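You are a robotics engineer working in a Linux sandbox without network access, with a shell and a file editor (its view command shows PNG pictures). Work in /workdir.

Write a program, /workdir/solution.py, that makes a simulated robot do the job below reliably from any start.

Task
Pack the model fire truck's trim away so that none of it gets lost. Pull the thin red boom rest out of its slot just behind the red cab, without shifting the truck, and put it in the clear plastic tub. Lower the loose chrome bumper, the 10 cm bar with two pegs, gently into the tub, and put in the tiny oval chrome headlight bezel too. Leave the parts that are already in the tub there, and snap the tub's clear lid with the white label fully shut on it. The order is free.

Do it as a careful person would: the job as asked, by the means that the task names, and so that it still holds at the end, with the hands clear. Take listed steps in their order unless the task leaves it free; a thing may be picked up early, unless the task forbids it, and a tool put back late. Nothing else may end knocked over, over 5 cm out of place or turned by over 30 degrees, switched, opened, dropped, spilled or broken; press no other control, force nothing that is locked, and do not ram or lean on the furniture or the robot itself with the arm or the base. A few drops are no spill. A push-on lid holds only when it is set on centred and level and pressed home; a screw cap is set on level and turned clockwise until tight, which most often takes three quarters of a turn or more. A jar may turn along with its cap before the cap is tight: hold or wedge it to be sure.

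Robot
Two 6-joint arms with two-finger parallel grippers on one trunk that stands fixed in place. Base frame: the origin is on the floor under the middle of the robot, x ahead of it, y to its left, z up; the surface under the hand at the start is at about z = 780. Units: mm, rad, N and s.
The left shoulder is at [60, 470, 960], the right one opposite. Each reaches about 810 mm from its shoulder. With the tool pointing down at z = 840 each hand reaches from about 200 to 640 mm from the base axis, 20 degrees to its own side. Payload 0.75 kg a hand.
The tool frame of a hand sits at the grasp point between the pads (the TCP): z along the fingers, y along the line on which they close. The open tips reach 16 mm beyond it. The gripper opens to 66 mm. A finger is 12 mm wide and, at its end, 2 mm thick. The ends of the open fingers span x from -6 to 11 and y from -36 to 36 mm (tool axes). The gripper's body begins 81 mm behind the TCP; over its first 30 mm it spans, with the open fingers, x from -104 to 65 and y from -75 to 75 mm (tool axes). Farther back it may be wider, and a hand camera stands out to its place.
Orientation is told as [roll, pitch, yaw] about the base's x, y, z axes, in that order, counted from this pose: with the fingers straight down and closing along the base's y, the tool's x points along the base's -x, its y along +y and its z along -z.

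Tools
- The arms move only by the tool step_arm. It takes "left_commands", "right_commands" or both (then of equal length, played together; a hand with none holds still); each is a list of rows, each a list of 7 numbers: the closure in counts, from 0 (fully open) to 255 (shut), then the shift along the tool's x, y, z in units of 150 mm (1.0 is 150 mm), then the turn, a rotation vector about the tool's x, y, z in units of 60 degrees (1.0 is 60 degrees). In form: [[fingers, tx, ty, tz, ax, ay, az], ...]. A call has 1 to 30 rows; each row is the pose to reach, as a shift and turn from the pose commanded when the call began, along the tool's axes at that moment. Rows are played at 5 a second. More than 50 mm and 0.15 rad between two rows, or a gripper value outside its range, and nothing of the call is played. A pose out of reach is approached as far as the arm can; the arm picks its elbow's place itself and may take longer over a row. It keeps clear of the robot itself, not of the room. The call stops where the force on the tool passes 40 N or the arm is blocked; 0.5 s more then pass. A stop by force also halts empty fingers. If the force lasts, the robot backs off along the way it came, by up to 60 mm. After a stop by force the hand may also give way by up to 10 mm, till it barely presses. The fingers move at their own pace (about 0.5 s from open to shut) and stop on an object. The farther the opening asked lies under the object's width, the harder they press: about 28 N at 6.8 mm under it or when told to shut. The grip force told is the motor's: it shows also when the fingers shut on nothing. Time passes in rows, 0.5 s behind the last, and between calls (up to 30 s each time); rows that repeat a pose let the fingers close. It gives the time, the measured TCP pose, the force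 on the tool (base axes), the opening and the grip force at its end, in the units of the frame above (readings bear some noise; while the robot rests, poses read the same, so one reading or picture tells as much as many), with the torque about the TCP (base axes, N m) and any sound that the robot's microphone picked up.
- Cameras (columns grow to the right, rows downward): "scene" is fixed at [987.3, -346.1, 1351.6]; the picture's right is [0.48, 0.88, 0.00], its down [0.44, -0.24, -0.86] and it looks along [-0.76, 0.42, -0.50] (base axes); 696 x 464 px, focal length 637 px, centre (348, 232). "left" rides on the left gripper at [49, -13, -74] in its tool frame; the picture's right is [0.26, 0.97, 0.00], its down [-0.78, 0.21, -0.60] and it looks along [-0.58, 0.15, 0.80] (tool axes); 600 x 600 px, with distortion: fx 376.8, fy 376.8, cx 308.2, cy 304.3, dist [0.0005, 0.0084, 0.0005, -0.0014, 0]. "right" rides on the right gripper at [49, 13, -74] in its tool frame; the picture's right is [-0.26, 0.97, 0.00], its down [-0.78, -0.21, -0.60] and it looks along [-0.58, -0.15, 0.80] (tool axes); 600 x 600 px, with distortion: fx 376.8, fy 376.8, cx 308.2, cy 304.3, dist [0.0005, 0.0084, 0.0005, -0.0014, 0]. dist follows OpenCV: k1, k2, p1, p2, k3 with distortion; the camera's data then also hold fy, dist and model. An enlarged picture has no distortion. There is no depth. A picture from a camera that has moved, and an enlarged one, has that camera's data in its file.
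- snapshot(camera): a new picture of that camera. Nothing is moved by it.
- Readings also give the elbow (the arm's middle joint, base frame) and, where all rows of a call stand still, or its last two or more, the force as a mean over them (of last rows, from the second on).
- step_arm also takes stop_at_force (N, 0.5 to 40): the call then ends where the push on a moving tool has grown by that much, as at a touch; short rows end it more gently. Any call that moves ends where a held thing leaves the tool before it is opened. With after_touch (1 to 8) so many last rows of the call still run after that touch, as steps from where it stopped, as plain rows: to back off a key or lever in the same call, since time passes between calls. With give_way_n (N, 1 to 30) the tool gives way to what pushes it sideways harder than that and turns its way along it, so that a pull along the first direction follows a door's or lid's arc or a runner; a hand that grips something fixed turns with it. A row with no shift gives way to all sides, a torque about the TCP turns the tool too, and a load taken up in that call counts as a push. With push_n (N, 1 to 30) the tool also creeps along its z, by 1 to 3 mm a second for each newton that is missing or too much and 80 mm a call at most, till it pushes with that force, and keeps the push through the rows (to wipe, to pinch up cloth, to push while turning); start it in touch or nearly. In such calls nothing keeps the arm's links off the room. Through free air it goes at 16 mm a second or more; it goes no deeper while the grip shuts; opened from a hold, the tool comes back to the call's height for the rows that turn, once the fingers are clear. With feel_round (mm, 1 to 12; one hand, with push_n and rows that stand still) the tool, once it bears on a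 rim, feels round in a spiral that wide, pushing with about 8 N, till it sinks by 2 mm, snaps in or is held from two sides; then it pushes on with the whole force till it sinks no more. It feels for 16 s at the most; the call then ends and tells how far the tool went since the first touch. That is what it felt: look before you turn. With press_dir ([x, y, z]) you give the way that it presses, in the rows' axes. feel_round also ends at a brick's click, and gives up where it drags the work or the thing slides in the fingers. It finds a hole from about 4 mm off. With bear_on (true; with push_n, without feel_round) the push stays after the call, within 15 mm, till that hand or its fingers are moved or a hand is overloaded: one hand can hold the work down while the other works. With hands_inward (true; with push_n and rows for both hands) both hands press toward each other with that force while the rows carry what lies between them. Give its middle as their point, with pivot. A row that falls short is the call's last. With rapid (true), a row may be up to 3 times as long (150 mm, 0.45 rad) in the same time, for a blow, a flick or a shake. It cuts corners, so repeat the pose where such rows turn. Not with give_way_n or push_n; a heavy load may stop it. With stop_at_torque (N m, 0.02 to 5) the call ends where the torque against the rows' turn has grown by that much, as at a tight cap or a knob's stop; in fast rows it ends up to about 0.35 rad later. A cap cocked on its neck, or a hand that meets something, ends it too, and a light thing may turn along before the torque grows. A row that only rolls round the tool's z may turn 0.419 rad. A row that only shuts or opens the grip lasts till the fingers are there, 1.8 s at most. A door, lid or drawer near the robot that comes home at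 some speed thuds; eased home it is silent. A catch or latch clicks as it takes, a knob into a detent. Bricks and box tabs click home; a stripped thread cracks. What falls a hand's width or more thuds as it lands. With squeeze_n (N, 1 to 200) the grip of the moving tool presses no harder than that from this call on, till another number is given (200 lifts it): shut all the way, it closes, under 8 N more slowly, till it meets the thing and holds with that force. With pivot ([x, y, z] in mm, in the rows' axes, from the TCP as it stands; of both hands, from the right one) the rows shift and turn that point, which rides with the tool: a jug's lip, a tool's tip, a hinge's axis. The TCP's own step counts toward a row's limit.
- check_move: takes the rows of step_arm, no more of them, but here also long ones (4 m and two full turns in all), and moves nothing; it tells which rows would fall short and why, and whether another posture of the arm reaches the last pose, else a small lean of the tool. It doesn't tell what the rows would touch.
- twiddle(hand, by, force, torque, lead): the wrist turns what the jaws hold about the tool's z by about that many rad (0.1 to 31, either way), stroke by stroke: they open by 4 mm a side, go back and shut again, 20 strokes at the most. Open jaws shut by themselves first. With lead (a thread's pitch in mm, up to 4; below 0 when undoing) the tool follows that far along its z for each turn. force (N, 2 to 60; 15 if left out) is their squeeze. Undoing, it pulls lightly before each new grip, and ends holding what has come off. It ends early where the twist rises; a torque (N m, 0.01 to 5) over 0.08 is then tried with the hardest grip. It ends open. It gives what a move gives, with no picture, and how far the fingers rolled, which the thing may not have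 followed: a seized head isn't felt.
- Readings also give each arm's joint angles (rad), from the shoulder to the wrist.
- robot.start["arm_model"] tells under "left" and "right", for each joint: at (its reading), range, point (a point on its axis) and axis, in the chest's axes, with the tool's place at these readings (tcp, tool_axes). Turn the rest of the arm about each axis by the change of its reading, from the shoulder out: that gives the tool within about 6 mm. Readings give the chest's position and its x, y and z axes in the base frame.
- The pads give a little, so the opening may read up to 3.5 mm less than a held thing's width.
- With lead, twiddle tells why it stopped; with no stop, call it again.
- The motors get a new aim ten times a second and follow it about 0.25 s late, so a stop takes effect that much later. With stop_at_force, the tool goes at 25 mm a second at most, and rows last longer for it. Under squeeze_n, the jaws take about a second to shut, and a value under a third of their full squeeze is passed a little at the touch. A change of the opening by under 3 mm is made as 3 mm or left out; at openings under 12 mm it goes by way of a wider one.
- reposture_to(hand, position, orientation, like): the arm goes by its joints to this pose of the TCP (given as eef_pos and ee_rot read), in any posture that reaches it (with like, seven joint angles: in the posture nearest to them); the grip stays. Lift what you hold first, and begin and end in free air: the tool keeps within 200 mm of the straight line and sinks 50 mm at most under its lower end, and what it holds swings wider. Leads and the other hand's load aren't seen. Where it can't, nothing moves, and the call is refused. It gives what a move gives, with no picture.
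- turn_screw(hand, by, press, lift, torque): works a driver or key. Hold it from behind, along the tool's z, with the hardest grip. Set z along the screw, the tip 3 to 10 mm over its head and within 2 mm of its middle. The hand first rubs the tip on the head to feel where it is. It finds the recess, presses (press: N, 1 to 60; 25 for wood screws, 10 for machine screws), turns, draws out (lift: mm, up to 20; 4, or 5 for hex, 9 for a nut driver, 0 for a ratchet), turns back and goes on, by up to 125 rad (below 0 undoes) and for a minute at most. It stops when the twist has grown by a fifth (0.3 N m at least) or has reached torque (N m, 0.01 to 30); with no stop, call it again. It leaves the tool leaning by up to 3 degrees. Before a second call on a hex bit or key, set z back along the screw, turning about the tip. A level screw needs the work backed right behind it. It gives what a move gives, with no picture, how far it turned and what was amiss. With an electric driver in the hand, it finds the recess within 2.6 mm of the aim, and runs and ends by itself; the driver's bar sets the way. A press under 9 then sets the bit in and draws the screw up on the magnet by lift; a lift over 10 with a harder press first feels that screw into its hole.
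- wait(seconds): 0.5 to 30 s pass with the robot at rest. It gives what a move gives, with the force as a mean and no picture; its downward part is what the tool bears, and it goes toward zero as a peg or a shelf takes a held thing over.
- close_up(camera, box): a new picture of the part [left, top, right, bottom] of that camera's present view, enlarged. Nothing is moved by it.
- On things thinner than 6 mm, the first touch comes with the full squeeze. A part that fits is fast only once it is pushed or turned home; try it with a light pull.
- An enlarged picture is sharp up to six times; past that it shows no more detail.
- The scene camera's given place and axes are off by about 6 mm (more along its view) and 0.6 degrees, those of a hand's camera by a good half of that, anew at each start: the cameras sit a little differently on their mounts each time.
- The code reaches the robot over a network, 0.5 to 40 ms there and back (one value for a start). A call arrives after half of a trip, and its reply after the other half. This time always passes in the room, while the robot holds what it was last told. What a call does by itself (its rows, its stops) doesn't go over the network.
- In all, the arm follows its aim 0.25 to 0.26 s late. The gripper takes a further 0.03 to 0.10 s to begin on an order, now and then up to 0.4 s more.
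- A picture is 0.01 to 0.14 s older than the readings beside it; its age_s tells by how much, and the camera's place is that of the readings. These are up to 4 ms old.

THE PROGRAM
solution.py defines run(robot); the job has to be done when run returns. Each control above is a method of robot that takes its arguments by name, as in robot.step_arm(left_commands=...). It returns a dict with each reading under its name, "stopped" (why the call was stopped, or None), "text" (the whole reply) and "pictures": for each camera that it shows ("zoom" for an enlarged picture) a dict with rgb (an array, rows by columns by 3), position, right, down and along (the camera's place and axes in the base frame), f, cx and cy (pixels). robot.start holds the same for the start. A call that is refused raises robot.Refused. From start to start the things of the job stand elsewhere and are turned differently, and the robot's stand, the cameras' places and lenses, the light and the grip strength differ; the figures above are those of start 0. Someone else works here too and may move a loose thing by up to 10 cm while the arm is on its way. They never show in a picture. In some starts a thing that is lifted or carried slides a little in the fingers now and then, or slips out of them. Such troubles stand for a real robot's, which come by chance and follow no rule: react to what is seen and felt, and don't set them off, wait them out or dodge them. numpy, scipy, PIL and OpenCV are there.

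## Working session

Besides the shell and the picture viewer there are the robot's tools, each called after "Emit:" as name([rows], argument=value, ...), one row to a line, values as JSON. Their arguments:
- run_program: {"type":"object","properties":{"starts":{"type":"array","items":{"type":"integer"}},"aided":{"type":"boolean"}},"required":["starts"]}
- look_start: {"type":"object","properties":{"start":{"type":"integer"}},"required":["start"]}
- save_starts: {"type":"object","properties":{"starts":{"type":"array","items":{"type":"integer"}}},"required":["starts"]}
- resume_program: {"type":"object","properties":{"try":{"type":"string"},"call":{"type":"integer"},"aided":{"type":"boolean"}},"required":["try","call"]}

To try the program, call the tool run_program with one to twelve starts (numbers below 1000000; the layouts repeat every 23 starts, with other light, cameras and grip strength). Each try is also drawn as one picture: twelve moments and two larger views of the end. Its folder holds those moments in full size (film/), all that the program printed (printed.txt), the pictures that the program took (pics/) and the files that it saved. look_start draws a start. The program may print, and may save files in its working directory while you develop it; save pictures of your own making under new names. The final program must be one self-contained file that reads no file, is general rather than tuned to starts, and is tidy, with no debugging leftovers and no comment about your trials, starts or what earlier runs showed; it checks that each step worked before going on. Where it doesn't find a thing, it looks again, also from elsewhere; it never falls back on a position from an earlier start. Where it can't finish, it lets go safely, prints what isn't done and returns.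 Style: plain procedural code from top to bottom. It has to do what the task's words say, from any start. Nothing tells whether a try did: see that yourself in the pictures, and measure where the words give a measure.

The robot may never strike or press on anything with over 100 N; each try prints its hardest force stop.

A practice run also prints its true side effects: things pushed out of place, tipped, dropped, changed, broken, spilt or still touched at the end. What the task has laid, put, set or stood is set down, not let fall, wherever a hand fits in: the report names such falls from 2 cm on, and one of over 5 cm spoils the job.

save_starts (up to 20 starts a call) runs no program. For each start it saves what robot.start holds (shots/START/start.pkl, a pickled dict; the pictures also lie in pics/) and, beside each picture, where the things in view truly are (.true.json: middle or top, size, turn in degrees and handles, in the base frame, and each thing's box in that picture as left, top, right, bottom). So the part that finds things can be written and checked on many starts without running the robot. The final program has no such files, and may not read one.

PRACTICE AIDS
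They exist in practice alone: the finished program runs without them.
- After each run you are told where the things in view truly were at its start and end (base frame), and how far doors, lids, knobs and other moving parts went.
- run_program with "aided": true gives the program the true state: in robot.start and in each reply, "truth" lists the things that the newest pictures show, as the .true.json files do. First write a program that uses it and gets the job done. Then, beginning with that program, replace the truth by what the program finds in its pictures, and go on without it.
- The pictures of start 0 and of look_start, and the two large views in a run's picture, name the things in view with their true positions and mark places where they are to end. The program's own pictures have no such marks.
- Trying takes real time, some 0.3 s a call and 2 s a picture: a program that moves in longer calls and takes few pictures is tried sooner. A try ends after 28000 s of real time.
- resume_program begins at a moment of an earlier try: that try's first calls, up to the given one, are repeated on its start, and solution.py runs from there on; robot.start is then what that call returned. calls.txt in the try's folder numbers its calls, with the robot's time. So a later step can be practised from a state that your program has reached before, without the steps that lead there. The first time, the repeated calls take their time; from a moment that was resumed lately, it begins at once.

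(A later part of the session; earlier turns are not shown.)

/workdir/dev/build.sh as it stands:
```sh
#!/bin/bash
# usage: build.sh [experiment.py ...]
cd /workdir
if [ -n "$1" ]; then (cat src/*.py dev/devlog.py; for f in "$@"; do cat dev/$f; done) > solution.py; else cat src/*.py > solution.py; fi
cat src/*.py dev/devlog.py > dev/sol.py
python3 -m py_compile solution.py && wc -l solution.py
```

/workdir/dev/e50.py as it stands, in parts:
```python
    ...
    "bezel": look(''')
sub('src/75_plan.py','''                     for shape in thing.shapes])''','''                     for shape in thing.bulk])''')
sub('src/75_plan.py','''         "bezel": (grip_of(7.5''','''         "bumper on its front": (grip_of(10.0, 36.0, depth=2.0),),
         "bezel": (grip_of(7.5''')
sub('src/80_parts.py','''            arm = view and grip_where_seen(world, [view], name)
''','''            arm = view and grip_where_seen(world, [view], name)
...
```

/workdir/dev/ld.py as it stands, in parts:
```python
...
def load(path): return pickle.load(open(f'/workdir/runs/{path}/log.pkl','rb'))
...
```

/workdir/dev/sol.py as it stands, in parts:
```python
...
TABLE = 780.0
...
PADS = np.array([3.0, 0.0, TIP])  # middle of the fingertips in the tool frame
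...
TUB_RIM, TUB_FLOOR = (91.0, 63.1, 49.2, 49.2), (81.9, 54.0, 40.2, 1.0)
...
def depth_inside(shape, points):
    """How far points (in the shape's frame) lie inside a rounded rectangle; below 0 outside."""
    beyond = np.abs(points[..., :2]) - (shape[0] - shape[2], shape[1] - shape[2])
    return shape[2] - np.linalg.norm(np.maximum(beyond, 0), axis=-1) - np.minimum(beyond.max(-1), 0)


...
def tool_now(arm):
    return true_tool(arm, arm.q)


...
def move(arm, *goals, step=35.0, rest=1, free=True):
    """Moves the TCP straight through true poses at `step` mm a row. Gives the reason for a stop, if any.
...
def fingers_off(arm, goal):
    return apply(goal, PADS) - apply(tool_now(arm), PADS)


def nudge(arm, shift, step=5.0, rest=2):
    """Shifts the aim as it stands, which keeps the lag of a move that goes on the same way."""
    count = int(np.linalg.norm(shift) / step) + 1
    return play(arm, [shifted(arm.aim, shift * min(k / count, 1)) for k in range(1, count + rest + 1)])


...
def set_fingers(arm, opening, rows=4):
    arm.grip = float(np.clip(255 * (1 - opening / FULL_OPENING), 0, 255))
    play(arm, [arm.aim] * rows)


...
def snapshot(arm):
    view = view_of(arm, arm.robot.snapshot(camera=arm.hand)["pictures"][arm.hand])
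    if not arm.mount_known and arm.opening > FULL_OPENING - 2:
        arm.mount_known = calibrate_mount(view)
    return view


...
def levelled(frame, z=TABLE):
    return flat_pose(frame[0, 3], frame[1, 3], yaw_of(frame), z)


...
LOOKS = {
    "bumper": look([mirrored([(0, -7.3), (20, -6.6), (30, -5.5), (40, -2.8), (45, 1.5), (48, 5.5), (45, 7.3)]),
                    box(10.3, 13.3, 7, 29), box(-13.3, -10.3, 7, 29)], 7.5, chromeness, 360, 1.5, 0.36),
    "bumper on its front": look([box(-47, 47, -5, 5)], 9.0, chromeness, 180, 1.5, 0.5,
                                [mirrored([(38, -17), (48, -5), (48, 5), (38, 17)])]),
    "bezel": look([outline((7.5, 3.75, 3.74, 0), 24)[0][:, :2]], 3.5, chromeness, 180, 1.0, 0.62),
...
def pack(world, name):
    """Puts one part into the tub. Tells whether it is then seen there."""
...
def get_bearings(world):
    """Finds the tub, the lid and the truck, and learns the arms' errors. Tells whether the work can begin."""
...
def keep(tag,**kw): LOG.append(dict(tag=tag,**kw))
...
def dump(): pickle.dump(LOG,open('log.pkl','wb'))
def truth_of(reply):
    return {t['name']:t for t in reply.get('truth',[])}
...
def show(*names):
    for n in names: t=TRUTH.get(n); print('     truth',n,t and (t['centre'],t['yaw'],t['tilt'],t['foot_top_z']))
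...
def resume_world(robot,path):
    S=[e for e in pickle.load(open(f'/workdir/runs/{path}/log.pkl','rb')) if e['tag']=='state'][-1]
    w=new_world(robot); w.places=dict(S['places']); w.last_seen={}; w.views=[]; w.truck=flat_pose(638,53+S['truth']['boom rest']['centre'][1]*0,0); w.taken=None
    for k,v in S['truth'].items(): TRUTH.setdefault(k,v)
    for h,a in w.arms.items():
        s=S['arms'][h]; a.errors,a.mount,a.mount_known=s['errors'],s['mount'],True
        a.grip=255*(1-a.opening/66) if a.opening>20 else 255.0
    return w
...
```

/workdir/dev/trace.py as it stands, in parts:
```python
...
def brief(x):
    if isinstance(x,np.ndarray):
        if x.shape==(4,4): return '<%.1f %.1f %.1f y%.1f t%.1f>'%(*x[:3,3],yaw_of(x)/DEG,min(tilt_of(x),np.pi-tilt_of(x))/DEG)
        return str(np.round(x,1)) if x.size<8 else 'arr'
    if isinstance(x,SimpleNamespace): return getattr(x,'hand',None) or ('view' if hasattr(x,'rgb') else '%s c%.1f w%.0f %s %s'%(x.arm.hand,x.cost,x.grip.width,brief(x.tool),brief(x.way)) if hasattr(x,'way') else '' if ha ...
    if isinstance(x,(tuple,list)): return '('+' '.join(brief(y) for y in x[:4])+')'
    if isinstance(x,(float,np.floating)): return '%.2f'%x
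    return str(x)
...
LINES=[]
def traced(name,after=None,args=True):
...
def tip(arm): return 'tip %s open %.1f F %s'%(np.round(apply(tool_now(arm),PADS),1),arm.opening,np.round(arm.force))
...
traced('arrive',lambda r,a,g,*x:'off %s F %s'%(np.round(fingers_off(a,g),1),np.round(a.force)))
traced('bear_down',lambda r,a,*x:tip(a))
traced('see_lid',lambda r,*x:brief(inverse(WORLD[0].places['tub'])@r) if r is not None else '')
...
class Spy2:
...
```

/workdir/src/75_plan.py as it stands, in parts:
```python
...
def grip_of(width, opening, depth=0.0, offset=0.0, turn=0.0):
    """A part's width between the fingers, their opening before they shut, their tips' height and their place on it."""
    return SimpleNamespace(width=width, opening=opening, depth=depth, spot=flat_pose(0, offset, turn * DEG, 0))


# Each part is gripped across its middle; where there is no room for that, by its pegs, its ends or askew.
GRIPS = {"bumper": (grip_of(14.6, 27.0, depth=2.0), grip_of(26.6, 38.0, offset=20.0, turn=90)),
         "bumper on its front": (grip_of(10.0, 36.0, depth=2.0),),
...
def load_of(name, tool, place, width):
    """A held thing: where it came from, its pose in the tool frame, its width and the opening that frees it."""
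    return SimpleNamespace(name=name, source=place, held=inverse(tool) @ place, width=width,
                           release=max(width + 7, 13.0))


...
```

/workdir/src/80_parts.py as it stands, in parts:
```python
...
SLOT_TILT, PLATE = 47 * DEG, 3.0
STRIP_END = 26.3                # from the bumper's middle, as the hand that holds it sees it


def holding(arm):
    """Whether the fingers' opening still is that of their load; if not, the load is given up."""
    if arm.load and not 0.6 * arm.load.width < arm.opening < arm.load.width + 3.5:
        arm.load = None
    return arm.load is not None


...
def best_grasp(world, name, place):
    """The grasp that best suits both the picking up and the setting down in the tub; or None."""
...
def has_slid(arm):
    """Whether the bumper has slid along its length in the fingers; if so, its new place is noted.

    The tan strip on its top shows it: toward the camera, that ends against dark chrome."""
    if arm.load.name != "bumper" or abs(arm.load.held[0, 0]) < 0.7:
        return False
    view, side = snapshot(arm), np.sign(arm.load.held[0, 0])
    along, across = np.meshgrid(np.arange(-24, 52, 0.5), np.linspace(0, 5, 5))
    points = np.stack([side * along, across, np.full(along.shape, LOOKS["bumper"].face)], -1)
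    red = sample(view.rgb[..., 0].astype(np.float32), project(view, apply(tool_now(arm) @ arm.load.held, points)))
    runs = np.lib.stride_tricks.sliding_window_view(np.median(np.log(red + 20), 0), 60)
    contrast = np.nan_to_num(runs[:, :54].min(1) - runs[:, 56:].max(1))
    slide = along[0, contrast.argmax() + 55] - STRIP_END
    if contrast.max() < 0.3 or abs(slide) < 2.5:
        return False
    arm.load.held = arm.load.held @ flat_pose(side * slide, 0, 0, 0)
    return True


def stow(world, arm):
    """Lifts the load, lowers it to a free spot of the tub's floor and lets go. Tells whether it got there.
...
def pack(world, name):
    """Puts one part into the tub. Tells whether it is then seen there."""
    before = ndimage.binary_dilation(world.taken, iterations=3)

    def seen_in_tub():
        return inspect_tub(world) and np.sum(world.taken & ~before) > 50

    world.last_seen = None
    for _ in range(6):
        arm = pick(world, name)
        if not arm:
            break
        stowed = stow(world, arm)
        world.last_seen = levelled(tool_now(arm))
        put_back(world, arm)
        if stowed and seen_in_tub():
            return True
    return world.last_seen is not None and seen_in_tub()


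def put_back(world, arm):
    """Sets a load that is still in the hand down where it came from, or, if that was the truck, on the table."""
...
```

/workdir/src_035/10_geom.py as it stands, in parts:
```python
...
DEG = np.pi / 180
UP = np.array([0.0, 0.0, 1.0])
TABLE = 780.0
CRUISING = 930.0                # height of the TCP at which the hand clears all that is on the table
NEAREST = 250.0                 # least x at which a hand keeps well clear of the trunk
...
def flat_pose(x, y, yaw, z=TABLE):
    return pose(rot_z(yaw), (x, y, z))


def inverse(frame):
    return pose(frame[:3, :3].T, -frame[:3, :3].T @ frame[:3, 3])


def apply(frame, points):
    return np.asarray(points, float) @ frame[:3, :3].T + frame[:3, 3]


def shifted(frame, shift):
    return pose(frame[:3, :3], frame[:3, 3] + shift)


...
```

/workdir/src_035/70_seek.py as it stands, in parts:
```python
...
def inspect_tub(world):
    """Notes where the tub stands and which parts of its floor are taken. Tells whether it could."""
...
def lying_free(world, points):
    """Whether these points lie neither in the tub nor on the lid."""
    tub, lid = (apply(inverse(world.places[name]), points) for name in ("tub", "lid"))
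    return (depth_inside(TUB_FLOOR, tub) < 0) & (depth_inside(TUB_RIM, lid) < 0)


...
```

```bash
cd /workdir; cat dev/ed.py; python3 - <<'EOF'
import sys; sys.path.insert(0,'dev')
def sub(p,a,b):
    s=open(p).read(); assert s.count(a)==1,(p,a,s.count(a)); open(p,'w').write(s.replace(a,b))
P='src/80_parts.py'
sub(P,'''    """Whether the fingers' opening still is that of their load; if not, the load is given up."""
    if arm.load and not 0.6 * arm.load.width < arm.opening < arm.load.width + 3.5:
        arm.load = None
''','''    """Whether the load still keeps the fingers apart; once they have shut, it is given up."""
    if arm.opening < 1.0:
        arm.load = None
''')
sub(P,'''    """Whether the bumper has slid along its length in the fingers; if so, its new place is noted.

    The tan strip on its top shows it: toward the camera, that ends against dark chrome."""
    if arm.load.name''','''    """Whether the load has moved in the fingers; if so, its new place is noted.

    A part that has rolled over hangs lower, by a thin edge. A slide along the bumper shows in the tan
    strip on its top: toward the camera, that ends against dark chrome."""
    if arm.opening < 0.6 * arm.load.width:
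        arm.load.width, arm.load.held = arm.opening, shifted(arm.load.held, (0, 0, ROLLED_OVER))
        return True
    if arm.load.name''')
sub(P,'''STRIP_END = 26.3                # from the bumper's middle, as the hand that holds it sees it
''','''STRIP_END = 26.3                # from the bumper's middle, as the hand that holds it sees it
ROLLED_OVER = 12.0              # how much lower a part hangs when it has rolled over in the fingers
''')
sub(P,'''    before = ndimage.binary_dilation(world.taken, iterations=3)

    def seen_in_tub():
        return inspect_tub(world) and np.sum(world.taken & ~before) > 50

    world.last_seen = None
''','''    before, world.last_seen = world.taken, None
    area = sum(cv2.contourArea(shape.astype(np.float32)) for shape in LOOKS[name].shapes)

    def seen_in_tub():
        return inspect_tub(world) and np.sum(world.taken & ~ndimage.binary_dilation(before, iterations=3)) > 50

''')
sub(P,'''        stowed = stow(world, arm)
        world.last_seen = levelled(tool_now(arm))
        put_back(world, arm)
        if stowed and seen_in_tub():
''','''        stowed = stow(world, arm)
        if not (stowed or holding(arm)):
            print(f"The {name} slipped out of the fingers.")
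        world.last_seen = levelled(tool_now(arm))
        put_back(world, arm)
        if seen_in_tub() and (stowed or world.taken.sum() - before.sum() > 0.8 * area):
''')
sub('src/70_seek.py','''    """Whether these points lie neither in the tub nor on the lid."""
    tub, lid = (apply(inverse(world.places[name]), points) for name in ("tub", "lid"))
    return (depth_inside(TUB_FLOOR, tub) < 0) & (depth_inside(TUB_RIM, lid) < 0)
''','''    """Whether these points lie on the table, and neither in the tub nor on the lid."""
    tub, lid = (apply(inverse(world.places[name]), points) for name in ("tub", "lid"))
    return (points[..., 0] > TABLE_EDGE) & (depth_inside(TUB_FLOOR, tub) < 0) & (depth_inside(TUB_RIM, lid) < 0)
''')
sub('src/10_geom.py','''TABLE = 780.0
''','''TABLE, TABLE_EDGE = 780.0, 195.0  # its height, and the least x at which a thing can lie on it
''')
sub('src/75_plan.py','"bumper": (grip_of(14.6, 27.0, depth=2.0),','"bumper": (grip_of(14.6, 27.0),')
EOF
grep -n "depth\b" src/*.py | cut -c1-150
cat > dev/exp_l.py <<'EOF'

def run(robot):
    robot=Spy2(robot)
    w=resume_world(robot,'039_start3000'); L=pickle.load(open('/workdir/runs/039_start3000/log.pkl','rb'))
    T=[e for e in L if e['tag']=='taken'][0]; w.taken=T['taken']; w.places['tub']=T['tub']; w.afar_error=None; w.last_seen=None
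    w.places['lid']=flat_pose(385,-347,0); w.truck=flat_pose(643,-144,2*DEG)
    a=w.arms['right']; print('opening',a.opening); show('chrome bumper')
    place=flat_pose(398.2,21.6,126.9*DEG); plan=best_grasp(w,'bumper',place); print(brief(plan))
    a.load=load_of('bumper',shifted(plan.tool,2*UP),place,13.8); a.grip=255.0
    g=globals(); g['tub_off_from_afar']=lambda w:None; g['lift_clear']=lambda w,a:True
    if a.opening<8:
        keep('own',rgb=snapshot(a).rgb)
        print(stow(w,a)); inspect_tub(w); show('chrome bumper')
    print('\n'.join(l[:150] for l in LINES)); dump()
EOF
dev/build.sh trace.py exp_l.py
```

```text
def sub(path, old, new, count=1):
    path='/workdir/'+path
    s=open(path).read(); assert old in s, (path, old); open(path,'w').write(s.replace(old,new,count))
def replace_def(path, name, new):
    """replace a top-level def (up to the next top-level statement)"""
    import re
    path='/workdir/'+path
    s=open(path).read(); i=s.index('\ndef '+name+'(')+1
    m=re.search(r'\n\n\n(?=\S)',s[i:]); j=i+m.start()+1 if m else len(s)
    open(path,'w').write(s[:i]+new.strip('\n')+'\n'+s[j:] if new else s[:i]+s[j+2:])
src/20_view.py:40:    depth = np.maximum(points[..., 2], 1.0)
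src/20_view.py:41:    x, y = np.clip(points[..., 0] / depth, -1.5, 1.5), np.clip(points[..., 1] / depth, -1.5, 1.5)
src/75_plan.py:11:def grip_of(width, opening, depth=0.0, offset=0.0, turn=0.0):
src/75_plan.py:13:    return SimpleNamespace(width=width, opening=opening, depth=depth, spot=flat_pose(0, offset, turn * DEG, 0))
src/75_plan.py:18:         "bumper on its front": (grip_of(10.0, 36.0, depth=2.0),),
src/75_plan.py:60:        tool = shifted(tool, (max(grip.depth, slope * grip.width / 2) + 5 * abs(tool[2, 0])) * UP)
src/80_parts.py:68:                nudge(arm, (fingers_off(arm, tool)[2] + grip.depth - 2) * UP, step=2)
1910 solution.py
```

Emit:
resume_program(try="039_start3000", call=61, aided=true)

```text
start 3000: the program ran to its end; ended at 118 s after 0 calls; force stops 0; side effects: bumper is still touched; picture: runs/044_start3000/film.png
truly, at the start (base frame, mm): boom rest middle [638.0, -146.0, 854.0], turned -89.0 degrees; parts tub middle [392.0, -156.0, 805.0], turned 169.0 degrees; chrome bumper middle [384.0, 14.0, 792.0], turned -144.0 degrees; headlight bezel middle [285.0, 72.0, 782.0], turned 128.0 degrees; model extinguisher middle [395.0, -113.0, 785.0], turned 175.0 degrees; model extinguisher middle [416.0, -119.0, 785.0], turned 165.0 degrees; roof beacon middle [377.0, -168.0, 786.0], turned 165.0 degrees; roof beacon middle [408.0, -176.0, 786.0], turned 165.0 degrees; truck cab middle [637.0, -72.0, 841.0], turned -89.0 degrees; front left wheel middle [595.0, -96.0, 804.0], turned to -0.0 degrees (shut 0.0, open 360.0); tub lid middle [380.0, -350.0, 783.0], turned -90.0 degrees; model fire truck middle [640.0, -249.0, 824.0], turned -89.0 degrees
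truly, at the end (base frame, mm): boom rest middle [638.0, -146.0, 854.0], turned -89.0 degrees; parts tub middle [392.0, -156.0, 805.0], turned 169.0 degrees; chrome bumper middle [385.0, -193.0, 857.0], turned 108.0 degrees; headlight bezel middle [285.0, 72.0, 782.0], turned 128.0 degrees; roof beacon middle [408.0, -176.0, 786.0], turned 165.0 degrees; roof beacon middle [377.0, -168.0, 786.0], turned 165.0 degrees; model extinguisher middle [416.0, -119.0, 785.0], turned 165.0 degrees; model extinguisher middle [395.0, -113.0, 785.0], turned 175.0 degrees; tub lid middle [380.0, -350.0, 783.0], turned -90.0 degrees; front left wheel middle [595.0, -96.0, 804.0], turned to -0.0 degrees (shut 0.0, open 360.0); model fire truck middle [640.0, -249.0, 824.0], turned -89.0 degrees; truck cab middle [637.0, -72.0, 841.0], turned -89.0 degrees; rear left wheel middle [608.0, -375.0, 804.0], turned to -0.0 degrees (shut 0.0, open 360.0); clothes peg leg middle [520.0, 390.0, 790.0], turned to -0.0 degrees (shut 0.0, open 14.0); clothes peg middle [520.0, 385.0, 784.0], turned -95.0 degrees; clothes peg leg middle [550.0, 390.0, 790.0], turned to -0.0 degrees (shut 0.0, open 14.0)
truly, parts that move: front left wheel turns from 0 (shut) to 360 (open) degrees: -0 at the start, -0 to -0 on the way, -0 at the end; clothes peg leg turns from 0 (shut) to 14 (open) degrees: -0 at the start, -0 to -0 on the way, -0 at the end; rear left wheel turns from 0 (shut) to 360 (open) degrees: -0 at the start, -0 to -0 on the way, -0 at the end; clothes peg leg turns from 0 (shut) to 14 (open) degrees: -0 at the start, -0 to -0 on the way, -0 at the end
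opening 13.8
     truth chrome bumper ([385.0, -193.0, 857.0], 108.0, 1, [845.0, 870.0])
right c6.9 w15 <396.1 21.8 797.3 y-52.8 t8.0> [ 0.2  0.6 -0.8]
   0     0s best_grasp  bumper <398.2 21.6 780.0 y126.9 t0.0> -> right c6.9 w15 <396.1 21.8 797.3 y-52.8 t8.0> [ 0.2  0.6 -0.8]
```

```bash
cd /workdir; cat > dev/roll.py <<'EOF'

_take3=take
TRIES=[0]
def take(arm,name,place,width):
    if name!='bumper' or TRIES[0]: return _take3(arm,name,place,width)
    TRIES[0]=1; t0=tool_now(arm)
    for up in (4.5,5.2,5.9,6.6,7.3,8.0):
        move(arm,shifted(t0,up*UP),step=2,rest=3)
        nudge(arm,fingers_off(arm,shifted(t0,up*UP)))
        set_fingers(arm,0.0,rows=6)
        t=truth_of(arm.robot.snapshot(camera=arm.hand)).get('chrome bumper')
        print('up',up,np.round(apply(tool_now(arm),PADS)[2]-TABLE,1),'open',arm.opening,t and t['tilt'])
        if arm.opening<8: break
        set_fingers(arm,27.0)
    arm.load=load_of(name,t0,place,14.0)
    return holding(arm)
traced('has_slid',lambda r,a:tip(a))
def do_job(world,undone):
    if get_bearings(world): print(pack(world,'bumper'))
EOF
dev/build.sh trace.py roll.py
```

```text
1915 solution.py
```

Emit:
run_program(starts=[3000,3002,3005], aided=true)

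```text
start 3000: the program ran to its end; ended at 181 s after 105 calls; force stops 0; side effects: none; picture: runs/045_start3000/film.png
truly, at the start (base frame, mm): boom rest middle [638.0, -146.0, 854.0], turned -89.0 degrees; parts tub middle [392.0, -156.0, 805.0], turned 169.0 degrees; chrome bumper middle [384.0, 14.0, 792.0], turned -144.0 degrees; headlight bezel middle [285.0, 72.0, 782.0], turned 128.0 degrees; model extinguisher middle [395.0, -113.0, 785.0], turned 175.0 degrees; model extinguisher middle [416.0, -119.0, 785.0], turned 165.0 degrees; roof beacon middle [377.0, -168.0, 786.0], turned 165.0 degrees; roof beacon middle [408.0, -176.0, 786.0], turned 165.0 degrees; truck cab middle [637.0, -72.0, 841.0], turned -89.0 degrees; front left wheel middle [595.0, -96.0, 804.0], turned to -0.0 degrees (shut 0.0, open 360.0); tub lid middle [380.0, -350.0, 783.0], turned -90.0 degrees; model fire truck middle [640.0, -249.0, 824.0], turned -89.0 degrees
truly, at the end (base frame, mm): boom rest middle [638.0, -146.0, 854.0], turned -89.0 degrees; parts tub middle [392.0, -156.0, 805.0], turned 169.0 degrees; chrome bumper middle [382.0, -211.0, 794.0], turned -102.0 degrees; headlight bezel middle [285.0, 72.0, 782.0], turned 128.0 degrees; tub lid middle [380.0, -350.0, 783.0], turned -90.0 degrees; rear left wheel middle [608.0, -375.0, 804.0], turned to -0.0 degrees (shut 0.0, open 360.0); roof beacon middle [408.0, -176.0, 786.0], turned 164.0 degrees; roof beacon middle [377.0, -168.0, 786.0], turned 166.0 degrees; wax tin middle [555.0, -680.0, 787.0], turned -90.0 degrees; model extinguisher middle [416.0, -118.0, 785.0], turned 165.0 degrees; model extinguisher middle [395.0, -113.0, 785.0], turned 175.0 degrees
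truly, parts that move: front left wheel turns from 0 (shut) to 360 (open) degrees: -0 at the start, -0 to -0 on the way, -0 at the end; rear left wheel turns from 0 (shut) to 360 (open) degrees: -0 at the start, -0 to -0 on the way, -0 at the end; clothes peg leg turns from 0 (shut) to 14 (open) degrees: -0 at the start, -0 to -0 on the way, -0 at the end; clothes peg leg turns from 0 (shut) to 14 (open) degrees: -0 at the start, -0 to -0 on the way, -0 at the end; clothes peg leg turns from 0 (shut) to 14 (open) degrees: -0 at the start, -0 to -0 on the way, -0 at the end; clothes peg leg turns from 0 (shut) to 14 (open) degrees: -0 at the start, -0 to -0 on the way, -0 at the end
up 4.5 8.8 open 0.0 4
True
Not done: bumper, boom rest, bezel, lid

start 3002: the program ran to its end; ended at 238 s after 140 calls; force stops 1, the hardest at 40 N; side effects: none; picture: runs/045_start3002/film.png
truly, at the start (base frame, mm): boom rest middle [638.0, 54.0, 854.0], turned -89.0 degrees; parts tub middle [390.0, 19.0, 805.0], turned 73.0 degrees; chrome bumper middle [376.0, 303.0, 792.0], turned -88.0 degrees; headlight bezel middle [354.0, 183.0, 782.0], turned -139.0 degrees; roof beacon middle [368.0, 5.0, 786.0], turned 69.0 degrees; tub lid middle [380.0, -150.0, 783.0], turned -90.0 degrees; roof beacon middle [379.0, 35.0, 786.0], turned 69.0 degrees; model extinguisher middle [425.0, -9.0, 785.0], turned 69.0 degrees; model extinguisher middle [432.0, 12.0, 785.0], turned 79.0 degrees; truck cab middle [637.0, 128.0, 841.0], turned -89.0 degrees; front left wheel middle [595.0, 104.0, 804.0], turned to -0.0 degrees (shut 0.0, open 360.0); rear left wheel middle [608.0, -175.0, 804.0], turned to -0.0 degrees (shut 0.0, open 360.0); model fire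 truck middle [640.0, -49.0, 824.0], turned -89.0 degrees
truly, at the end (base frame, mm): boom rest middle [638.0, 54.0, 854.0], turned -89.0 degrees; parts tub middle [390.0, 19.0, 805.0], turned 73.0 degrees; chrome bumper middle [344.0, 43.0, 794.0], turned 133.0 degrees; headlight bezel middle [354.0, 183.0, 782.0], turned -139.0 degrees; wax tin middle [555.0, -480.0, 787.0], turned -90.0 degrees; cement brush middle [545.0, -661.0, 783.0], turned -92.0 degrees; dusting brush middle [507.0, -684.0, 785.0], turned -89.0 degrees; wide paint brush middle [580.0, -662.0, 784.0], turned -86.0 degrees; tub lid middle [380.0, -150.0, 783.0], turned -90.0 degrees; fine paint brush middle [612.0, -661.0, 783.0], turned -89.0 degrees; mixing cup middle [670.0, -570.0, 801.0], turned -90.0 degrees
truly, parts that move: front left wheel turns from 0 (shut) to 360 (open) degrees: -0 at the start, -0 to -0 on the way, -0 at the end; rear left wheel turns from 0 (shut) to 360 (open) degrees: -0 at the start, -0 to -0 on the way, -0 at the end; clothes peg leg turns from 0 (shut) to 14 (open) degrees: -0 at the start, -0 to -0 on the way, -0 at the end; clothes peg leg turns from 0 (shut) to 14 (open) degrees: -0 at the start, -0 to -0 on the way, -0 at the end; clothes peg leg turns from 0 (shut) to 14 (open) degrees: -0 at the start, -0 to -0 on the way, -0 at the end; front right wheel turns from 0 (shut) to 360 (open) degrees: -0 at the start, -0 to -0 on the way, -0 at the end; rear right wheel turns from 0 (shut) to 360 (open) degrees: -0 at the start, -0 to -0 on the way, -0 at the end; clothes peg leg turns from 0 (shut) to 14 (open) degrees: -0 at the start, -0 to -0 on the way, -0 at the end
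up 4.5 6.5 open 14.2 0
up 5.2 3.8 open 14.2 0
up 5.9 6.3 open 14.2 0
up 6.6 6.7 open 14.2 0
up 7.3 7.2 open 14.2 0
up 8.0 9.3 open 0.0 0
True
Not done: bumper, boom rest, bezel, lid
  95   168s       !! stopped stopped in row 2 (left hand): the force on the tool passed its limit at 40 N (the readings are from after the stop); the

start 3005: the program ran to its end; ended at 253 s after 149 calls; force stops 0; side effects: none; picture: runs/045_start3005/film.png
truly, at the start (base frame, mm): boom rest middle [638.0, 104.0, 854.0], turned -89.0 degrees; parts tub middle [380.0, 80.0, 805.0], turned -90.0 degrees; chrome bumper middle [430.0, 211.0, 792.0], turned 122.0 degrees; headlight bezel middle [354.0, 263.0, 782.0], turned -174.0 degrees; tub lid middle [380.0, -100.0, 783.0], turned -90.0 degrees; model extinguisher middle [337.0, 75.0, 785.0], turned -84.0 degrees; roof beacon middle [395.0, 68.0, 786.0], turned -94.0 degrees; model extinguisher middle [339.0, 97.0, 785.0], turned -94.0 degrees; roof beacon middle [397.0, 100.0, 786.0], turned -94.0 degrees; rear left wheel middle [608.0, -125.0, 804.0], turned to -0.0 degrees (shut 0.0, open 360.0); model fire truck middle [640.0, 1.0, 824.0], turned -89.0 degrees; magnifier head middle [651.0, 318.0, 1254.0], turned to -0.0 degrees (shut -15.0, open 60.0); front left wheel middle [595.0, 154.0, 804.0], turned to -0.0 degrees (shut 0.0, open 360.0); truck cab middle [637.0, 178.0, 841.0], turned -89.0 degrees
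truly, at the end (base frame, mm): boom rest middle [638.0, 104.0, 854.0], turned -89.0 degrees; parts tub middle [380.0, 80.0, 805.0], turned -90.0 degrees; chrome bumper middle [436.0, 82.0, 794.0], turned 15.0 degrees; headlight bezel middle [354.0, 263.0, 782.0], turned -174.0 degrees; wax tin middle [555.0, -430.0, 787.0], turned -90.0 degrees; dusting brush middle [507.0, -634.0, 785.0], turned -89.0 degrees; cement brush middle [545.0, -611.0, 783.0], turned -92.0 degrees; wide paint brush middle [580.0, -612.0, 784.0], turned -86.0 degrees; clothes peg middle [580.0, 635.0, 784.0], turned -79.0 degrees; fine paint brush middle [612.0, -611.0, 783.0], turned -89.0 degrees; mixing cup middle [670.0, -520.0, 801.0], turned -90.0 degrees; magnifier head middle [651.0, 318.0, 1254.0], turned to -0.0 degrees (shut -15.0, open 60.0); model extinguisher middle [339.0, 97.0, 785.0], turned -94.0 degrees; roof beacon middle [397.0, 100.0, 786.0], turned -95.0 degrees; mixing cup middle [695.0, -590.0, 801.0], turned -90.0 degrees; tub lid middle [380.0, -100.0, 783.0], turned -90.0 degrees
truly, parts that move: rear left wheel turns from 0 (shut) to 360 (open) degrees: -0 at the start, -0 to -0 on the way, -0 at the end; magnifier head turns from -15 (shut) to 60 (open) degrees: -0 at the start, -0 to -0 on the way, -0 at the end; front left wheel turns from 0 (shut) to 360 (open) degrees: -0 at the start, -0 to -0 on the way, -0 at the end; clothes peg leg turns from 0 (shut) to 14 (open) degrees: -0 at the start, -0 to -0 on the way, -0 at the end; clothes peg leg turns from 0 (shut) to 14 (open) degrees: -0 at the start, -0 to -0 on the way, -0 at the end; clothes peg leg turns from 0 (shut) to 14 (open) degrees: -0 at the start, -0 to -0 on the way, -0 at the end
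up 4.5 4.9 open 13.9 0
up 5.2 3.8 open 14.3 0
up 5.9 3.9 open 14.3 0
up 6.6 5.6 open 14.3 0
up 7.3 6.3 open 13.9 0
up 8.0 7.8 open 0.0 0
True
Not done: bumper, boom rest, bezel, lid
 107   193s       !! stopped stopped in row 4 (left hand): the held thing left the tool; the commanded pose is now the measured one []
```

```bash
cd /workdir; sed -n '/take left bumper/,$p' runs/045_start3005/trace.txt | cut -c1-180 | head -40; echo; grep -B8 -A4 '!!' runs/045_start3002/trace.txt | cut -c1-200; cat runs/045_start3005/printed.txt
```

```text
 123   214s    take left bumper <420.1 255.6 780.0 y31.4 t0.0> 14.60 -> True tip [421.7 255.3 778.7] open 13.9 F [-9.  4.  4.]
 123   214s   grip_lying  bumper <417.0 253.2 780.0 y26.7 t0.0> -> left 
 123   214s  pick  bumper -> left 
 124   216s   lift_clear  left -> True 
 125   216s        TRUTH chrome bumper [417.0, 263.0, 805.0] 122.0 0
 125   216s    tub_off_from_afar  -> None 
 125   216s   tub_in_place  -> True 
 128   223s       TRUTH chrome bumper [436.0, 83.0, 858.0] 15.0 1
 128   223s   has_slid left -> False tip [425.8  82.7 844.4] open 13.9 F [-16.  18.  -1.]
 133   229s   arrive left <425.6 78.3 798.4 y105.0 t0.0> [-0. -0. -1.] -> True off [-0.1  0.5  0.3] F [ 3. -4.  6.]
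 134   229s        TRUTH chrome bumper [436.0, 82.0, 795.0] 15.0 1
 134   229s    tub_off_from_afar  -> [ -1.9 -26.4   0. ] 
 134   229s   tub_in_place  -> True 
 138   236s   let_go left 20.90 -> None tip [424.3  82.2 852.6] open 21.1 F [-0.  2. -9.]
 138   236s  stow  left -> True 
 141   239s    refit_ring  view tub -> True <380.8 81.7 779.7 y0.1 t0.0>
 141   239s   find_ring  left tub -> view 
 147   248s   tub_off_from_afar  -> [ -1.9 -26.9   0.3] 
 147   248s  inspect_tub  -> True ('[ -1.9 -26.9   0.3]', 3333, None)
 147   248s pack  bumper -> True 

  52   105s inspect_tub  -> True ('[-15.1  -7.4   0.2]', 867, None)
  52   105s   likely_places  (view view view view) bumper -> (<378.0 312.9 780.0 y177.9 t0.0>) 
  52   105s    best_grasp  bumper <378.0 312.9 780.0 y177.9 t0.0> -> left c5.7 w15 <381.0 312.8 796.0 y177.9 t0.0> [ 0.6 -0.1 -0.8] 
  55   115s     match_closely view bumper <377.5 312.4 780.0 y177.9 t0.0> -> (0.65 <376.4 312.1 780.0 y-178.6 t0.0>) 
  55   115s    confirm  view bumper [378.  312.9 780. ] (110 110) -> <376.4 312.1 780.0 y-178.6 t0.0> 
  66   131s    arrive left <379.4 312.1 797.5 y-178.6 t0.0> [ 0.6 -0.1 -0.8] -> True off [ 0.6 -0.4  0.7] F [-12.   4.   5.]
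  71   138s       TRUTH chrome bumper [377.0, 301.0, 793.0] -88.0 0
  91   163s       TRUTH chrome bumper [379.0, 302.0, 792.0] -88.0 0
  95   168s       !! stopped stopped in row 2 (left hand): the force on the tool passed its limit at 40 N (the readings are from after the stop); the commanded pose is now the measured one []
  96   168s       TRUTH chrome bumper [380.0, 324.0, 792.0] -90.0 0
  99   174s    let_go left 27.00 -> None tip [377.1 312.9 852.7] open 27.0 F [-0. -2. -9.]
  99   174s    best_grasp  bumper <376.4 312.1 780.0 y-178.6 t0.0> -> left c5.7 w15 <379.4 312.1 796.0 y-178.6 t0.0> [ 0.6 -0.1 -0.8] 
 103   178s     match_closely view bumper <380.4 334.1 780.0 y177.9 t0.0> -> (0.55 <380.1 333.4 780.0 y179.1 t0.0>) 
up 4.5 4.9 open 13.9 0
up 5.2 3.8 open 14.3 0
up 5.9 3.9 open 14.3 0
up 6.6 5.6 open 14.3 0
up 7.3 6.3 open 13.9 0
up 8.0 7.8 open 0.0 0
True
Not done: bumper, boom rest, bezel, lid
 107   193s       !! stopped stopped in row 4 (left hand): the held thing left the tool; the commanded pose is now the measured one []
```

```bash
cd /workdir; sed -i "s/^traced('bear_down'/traced('has_slid',lambda r,a:tip(a))\ntraced('bear_down'/" dev/trace.py; dev/build.sh trace.py
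```

```text
1897 solution.py
```

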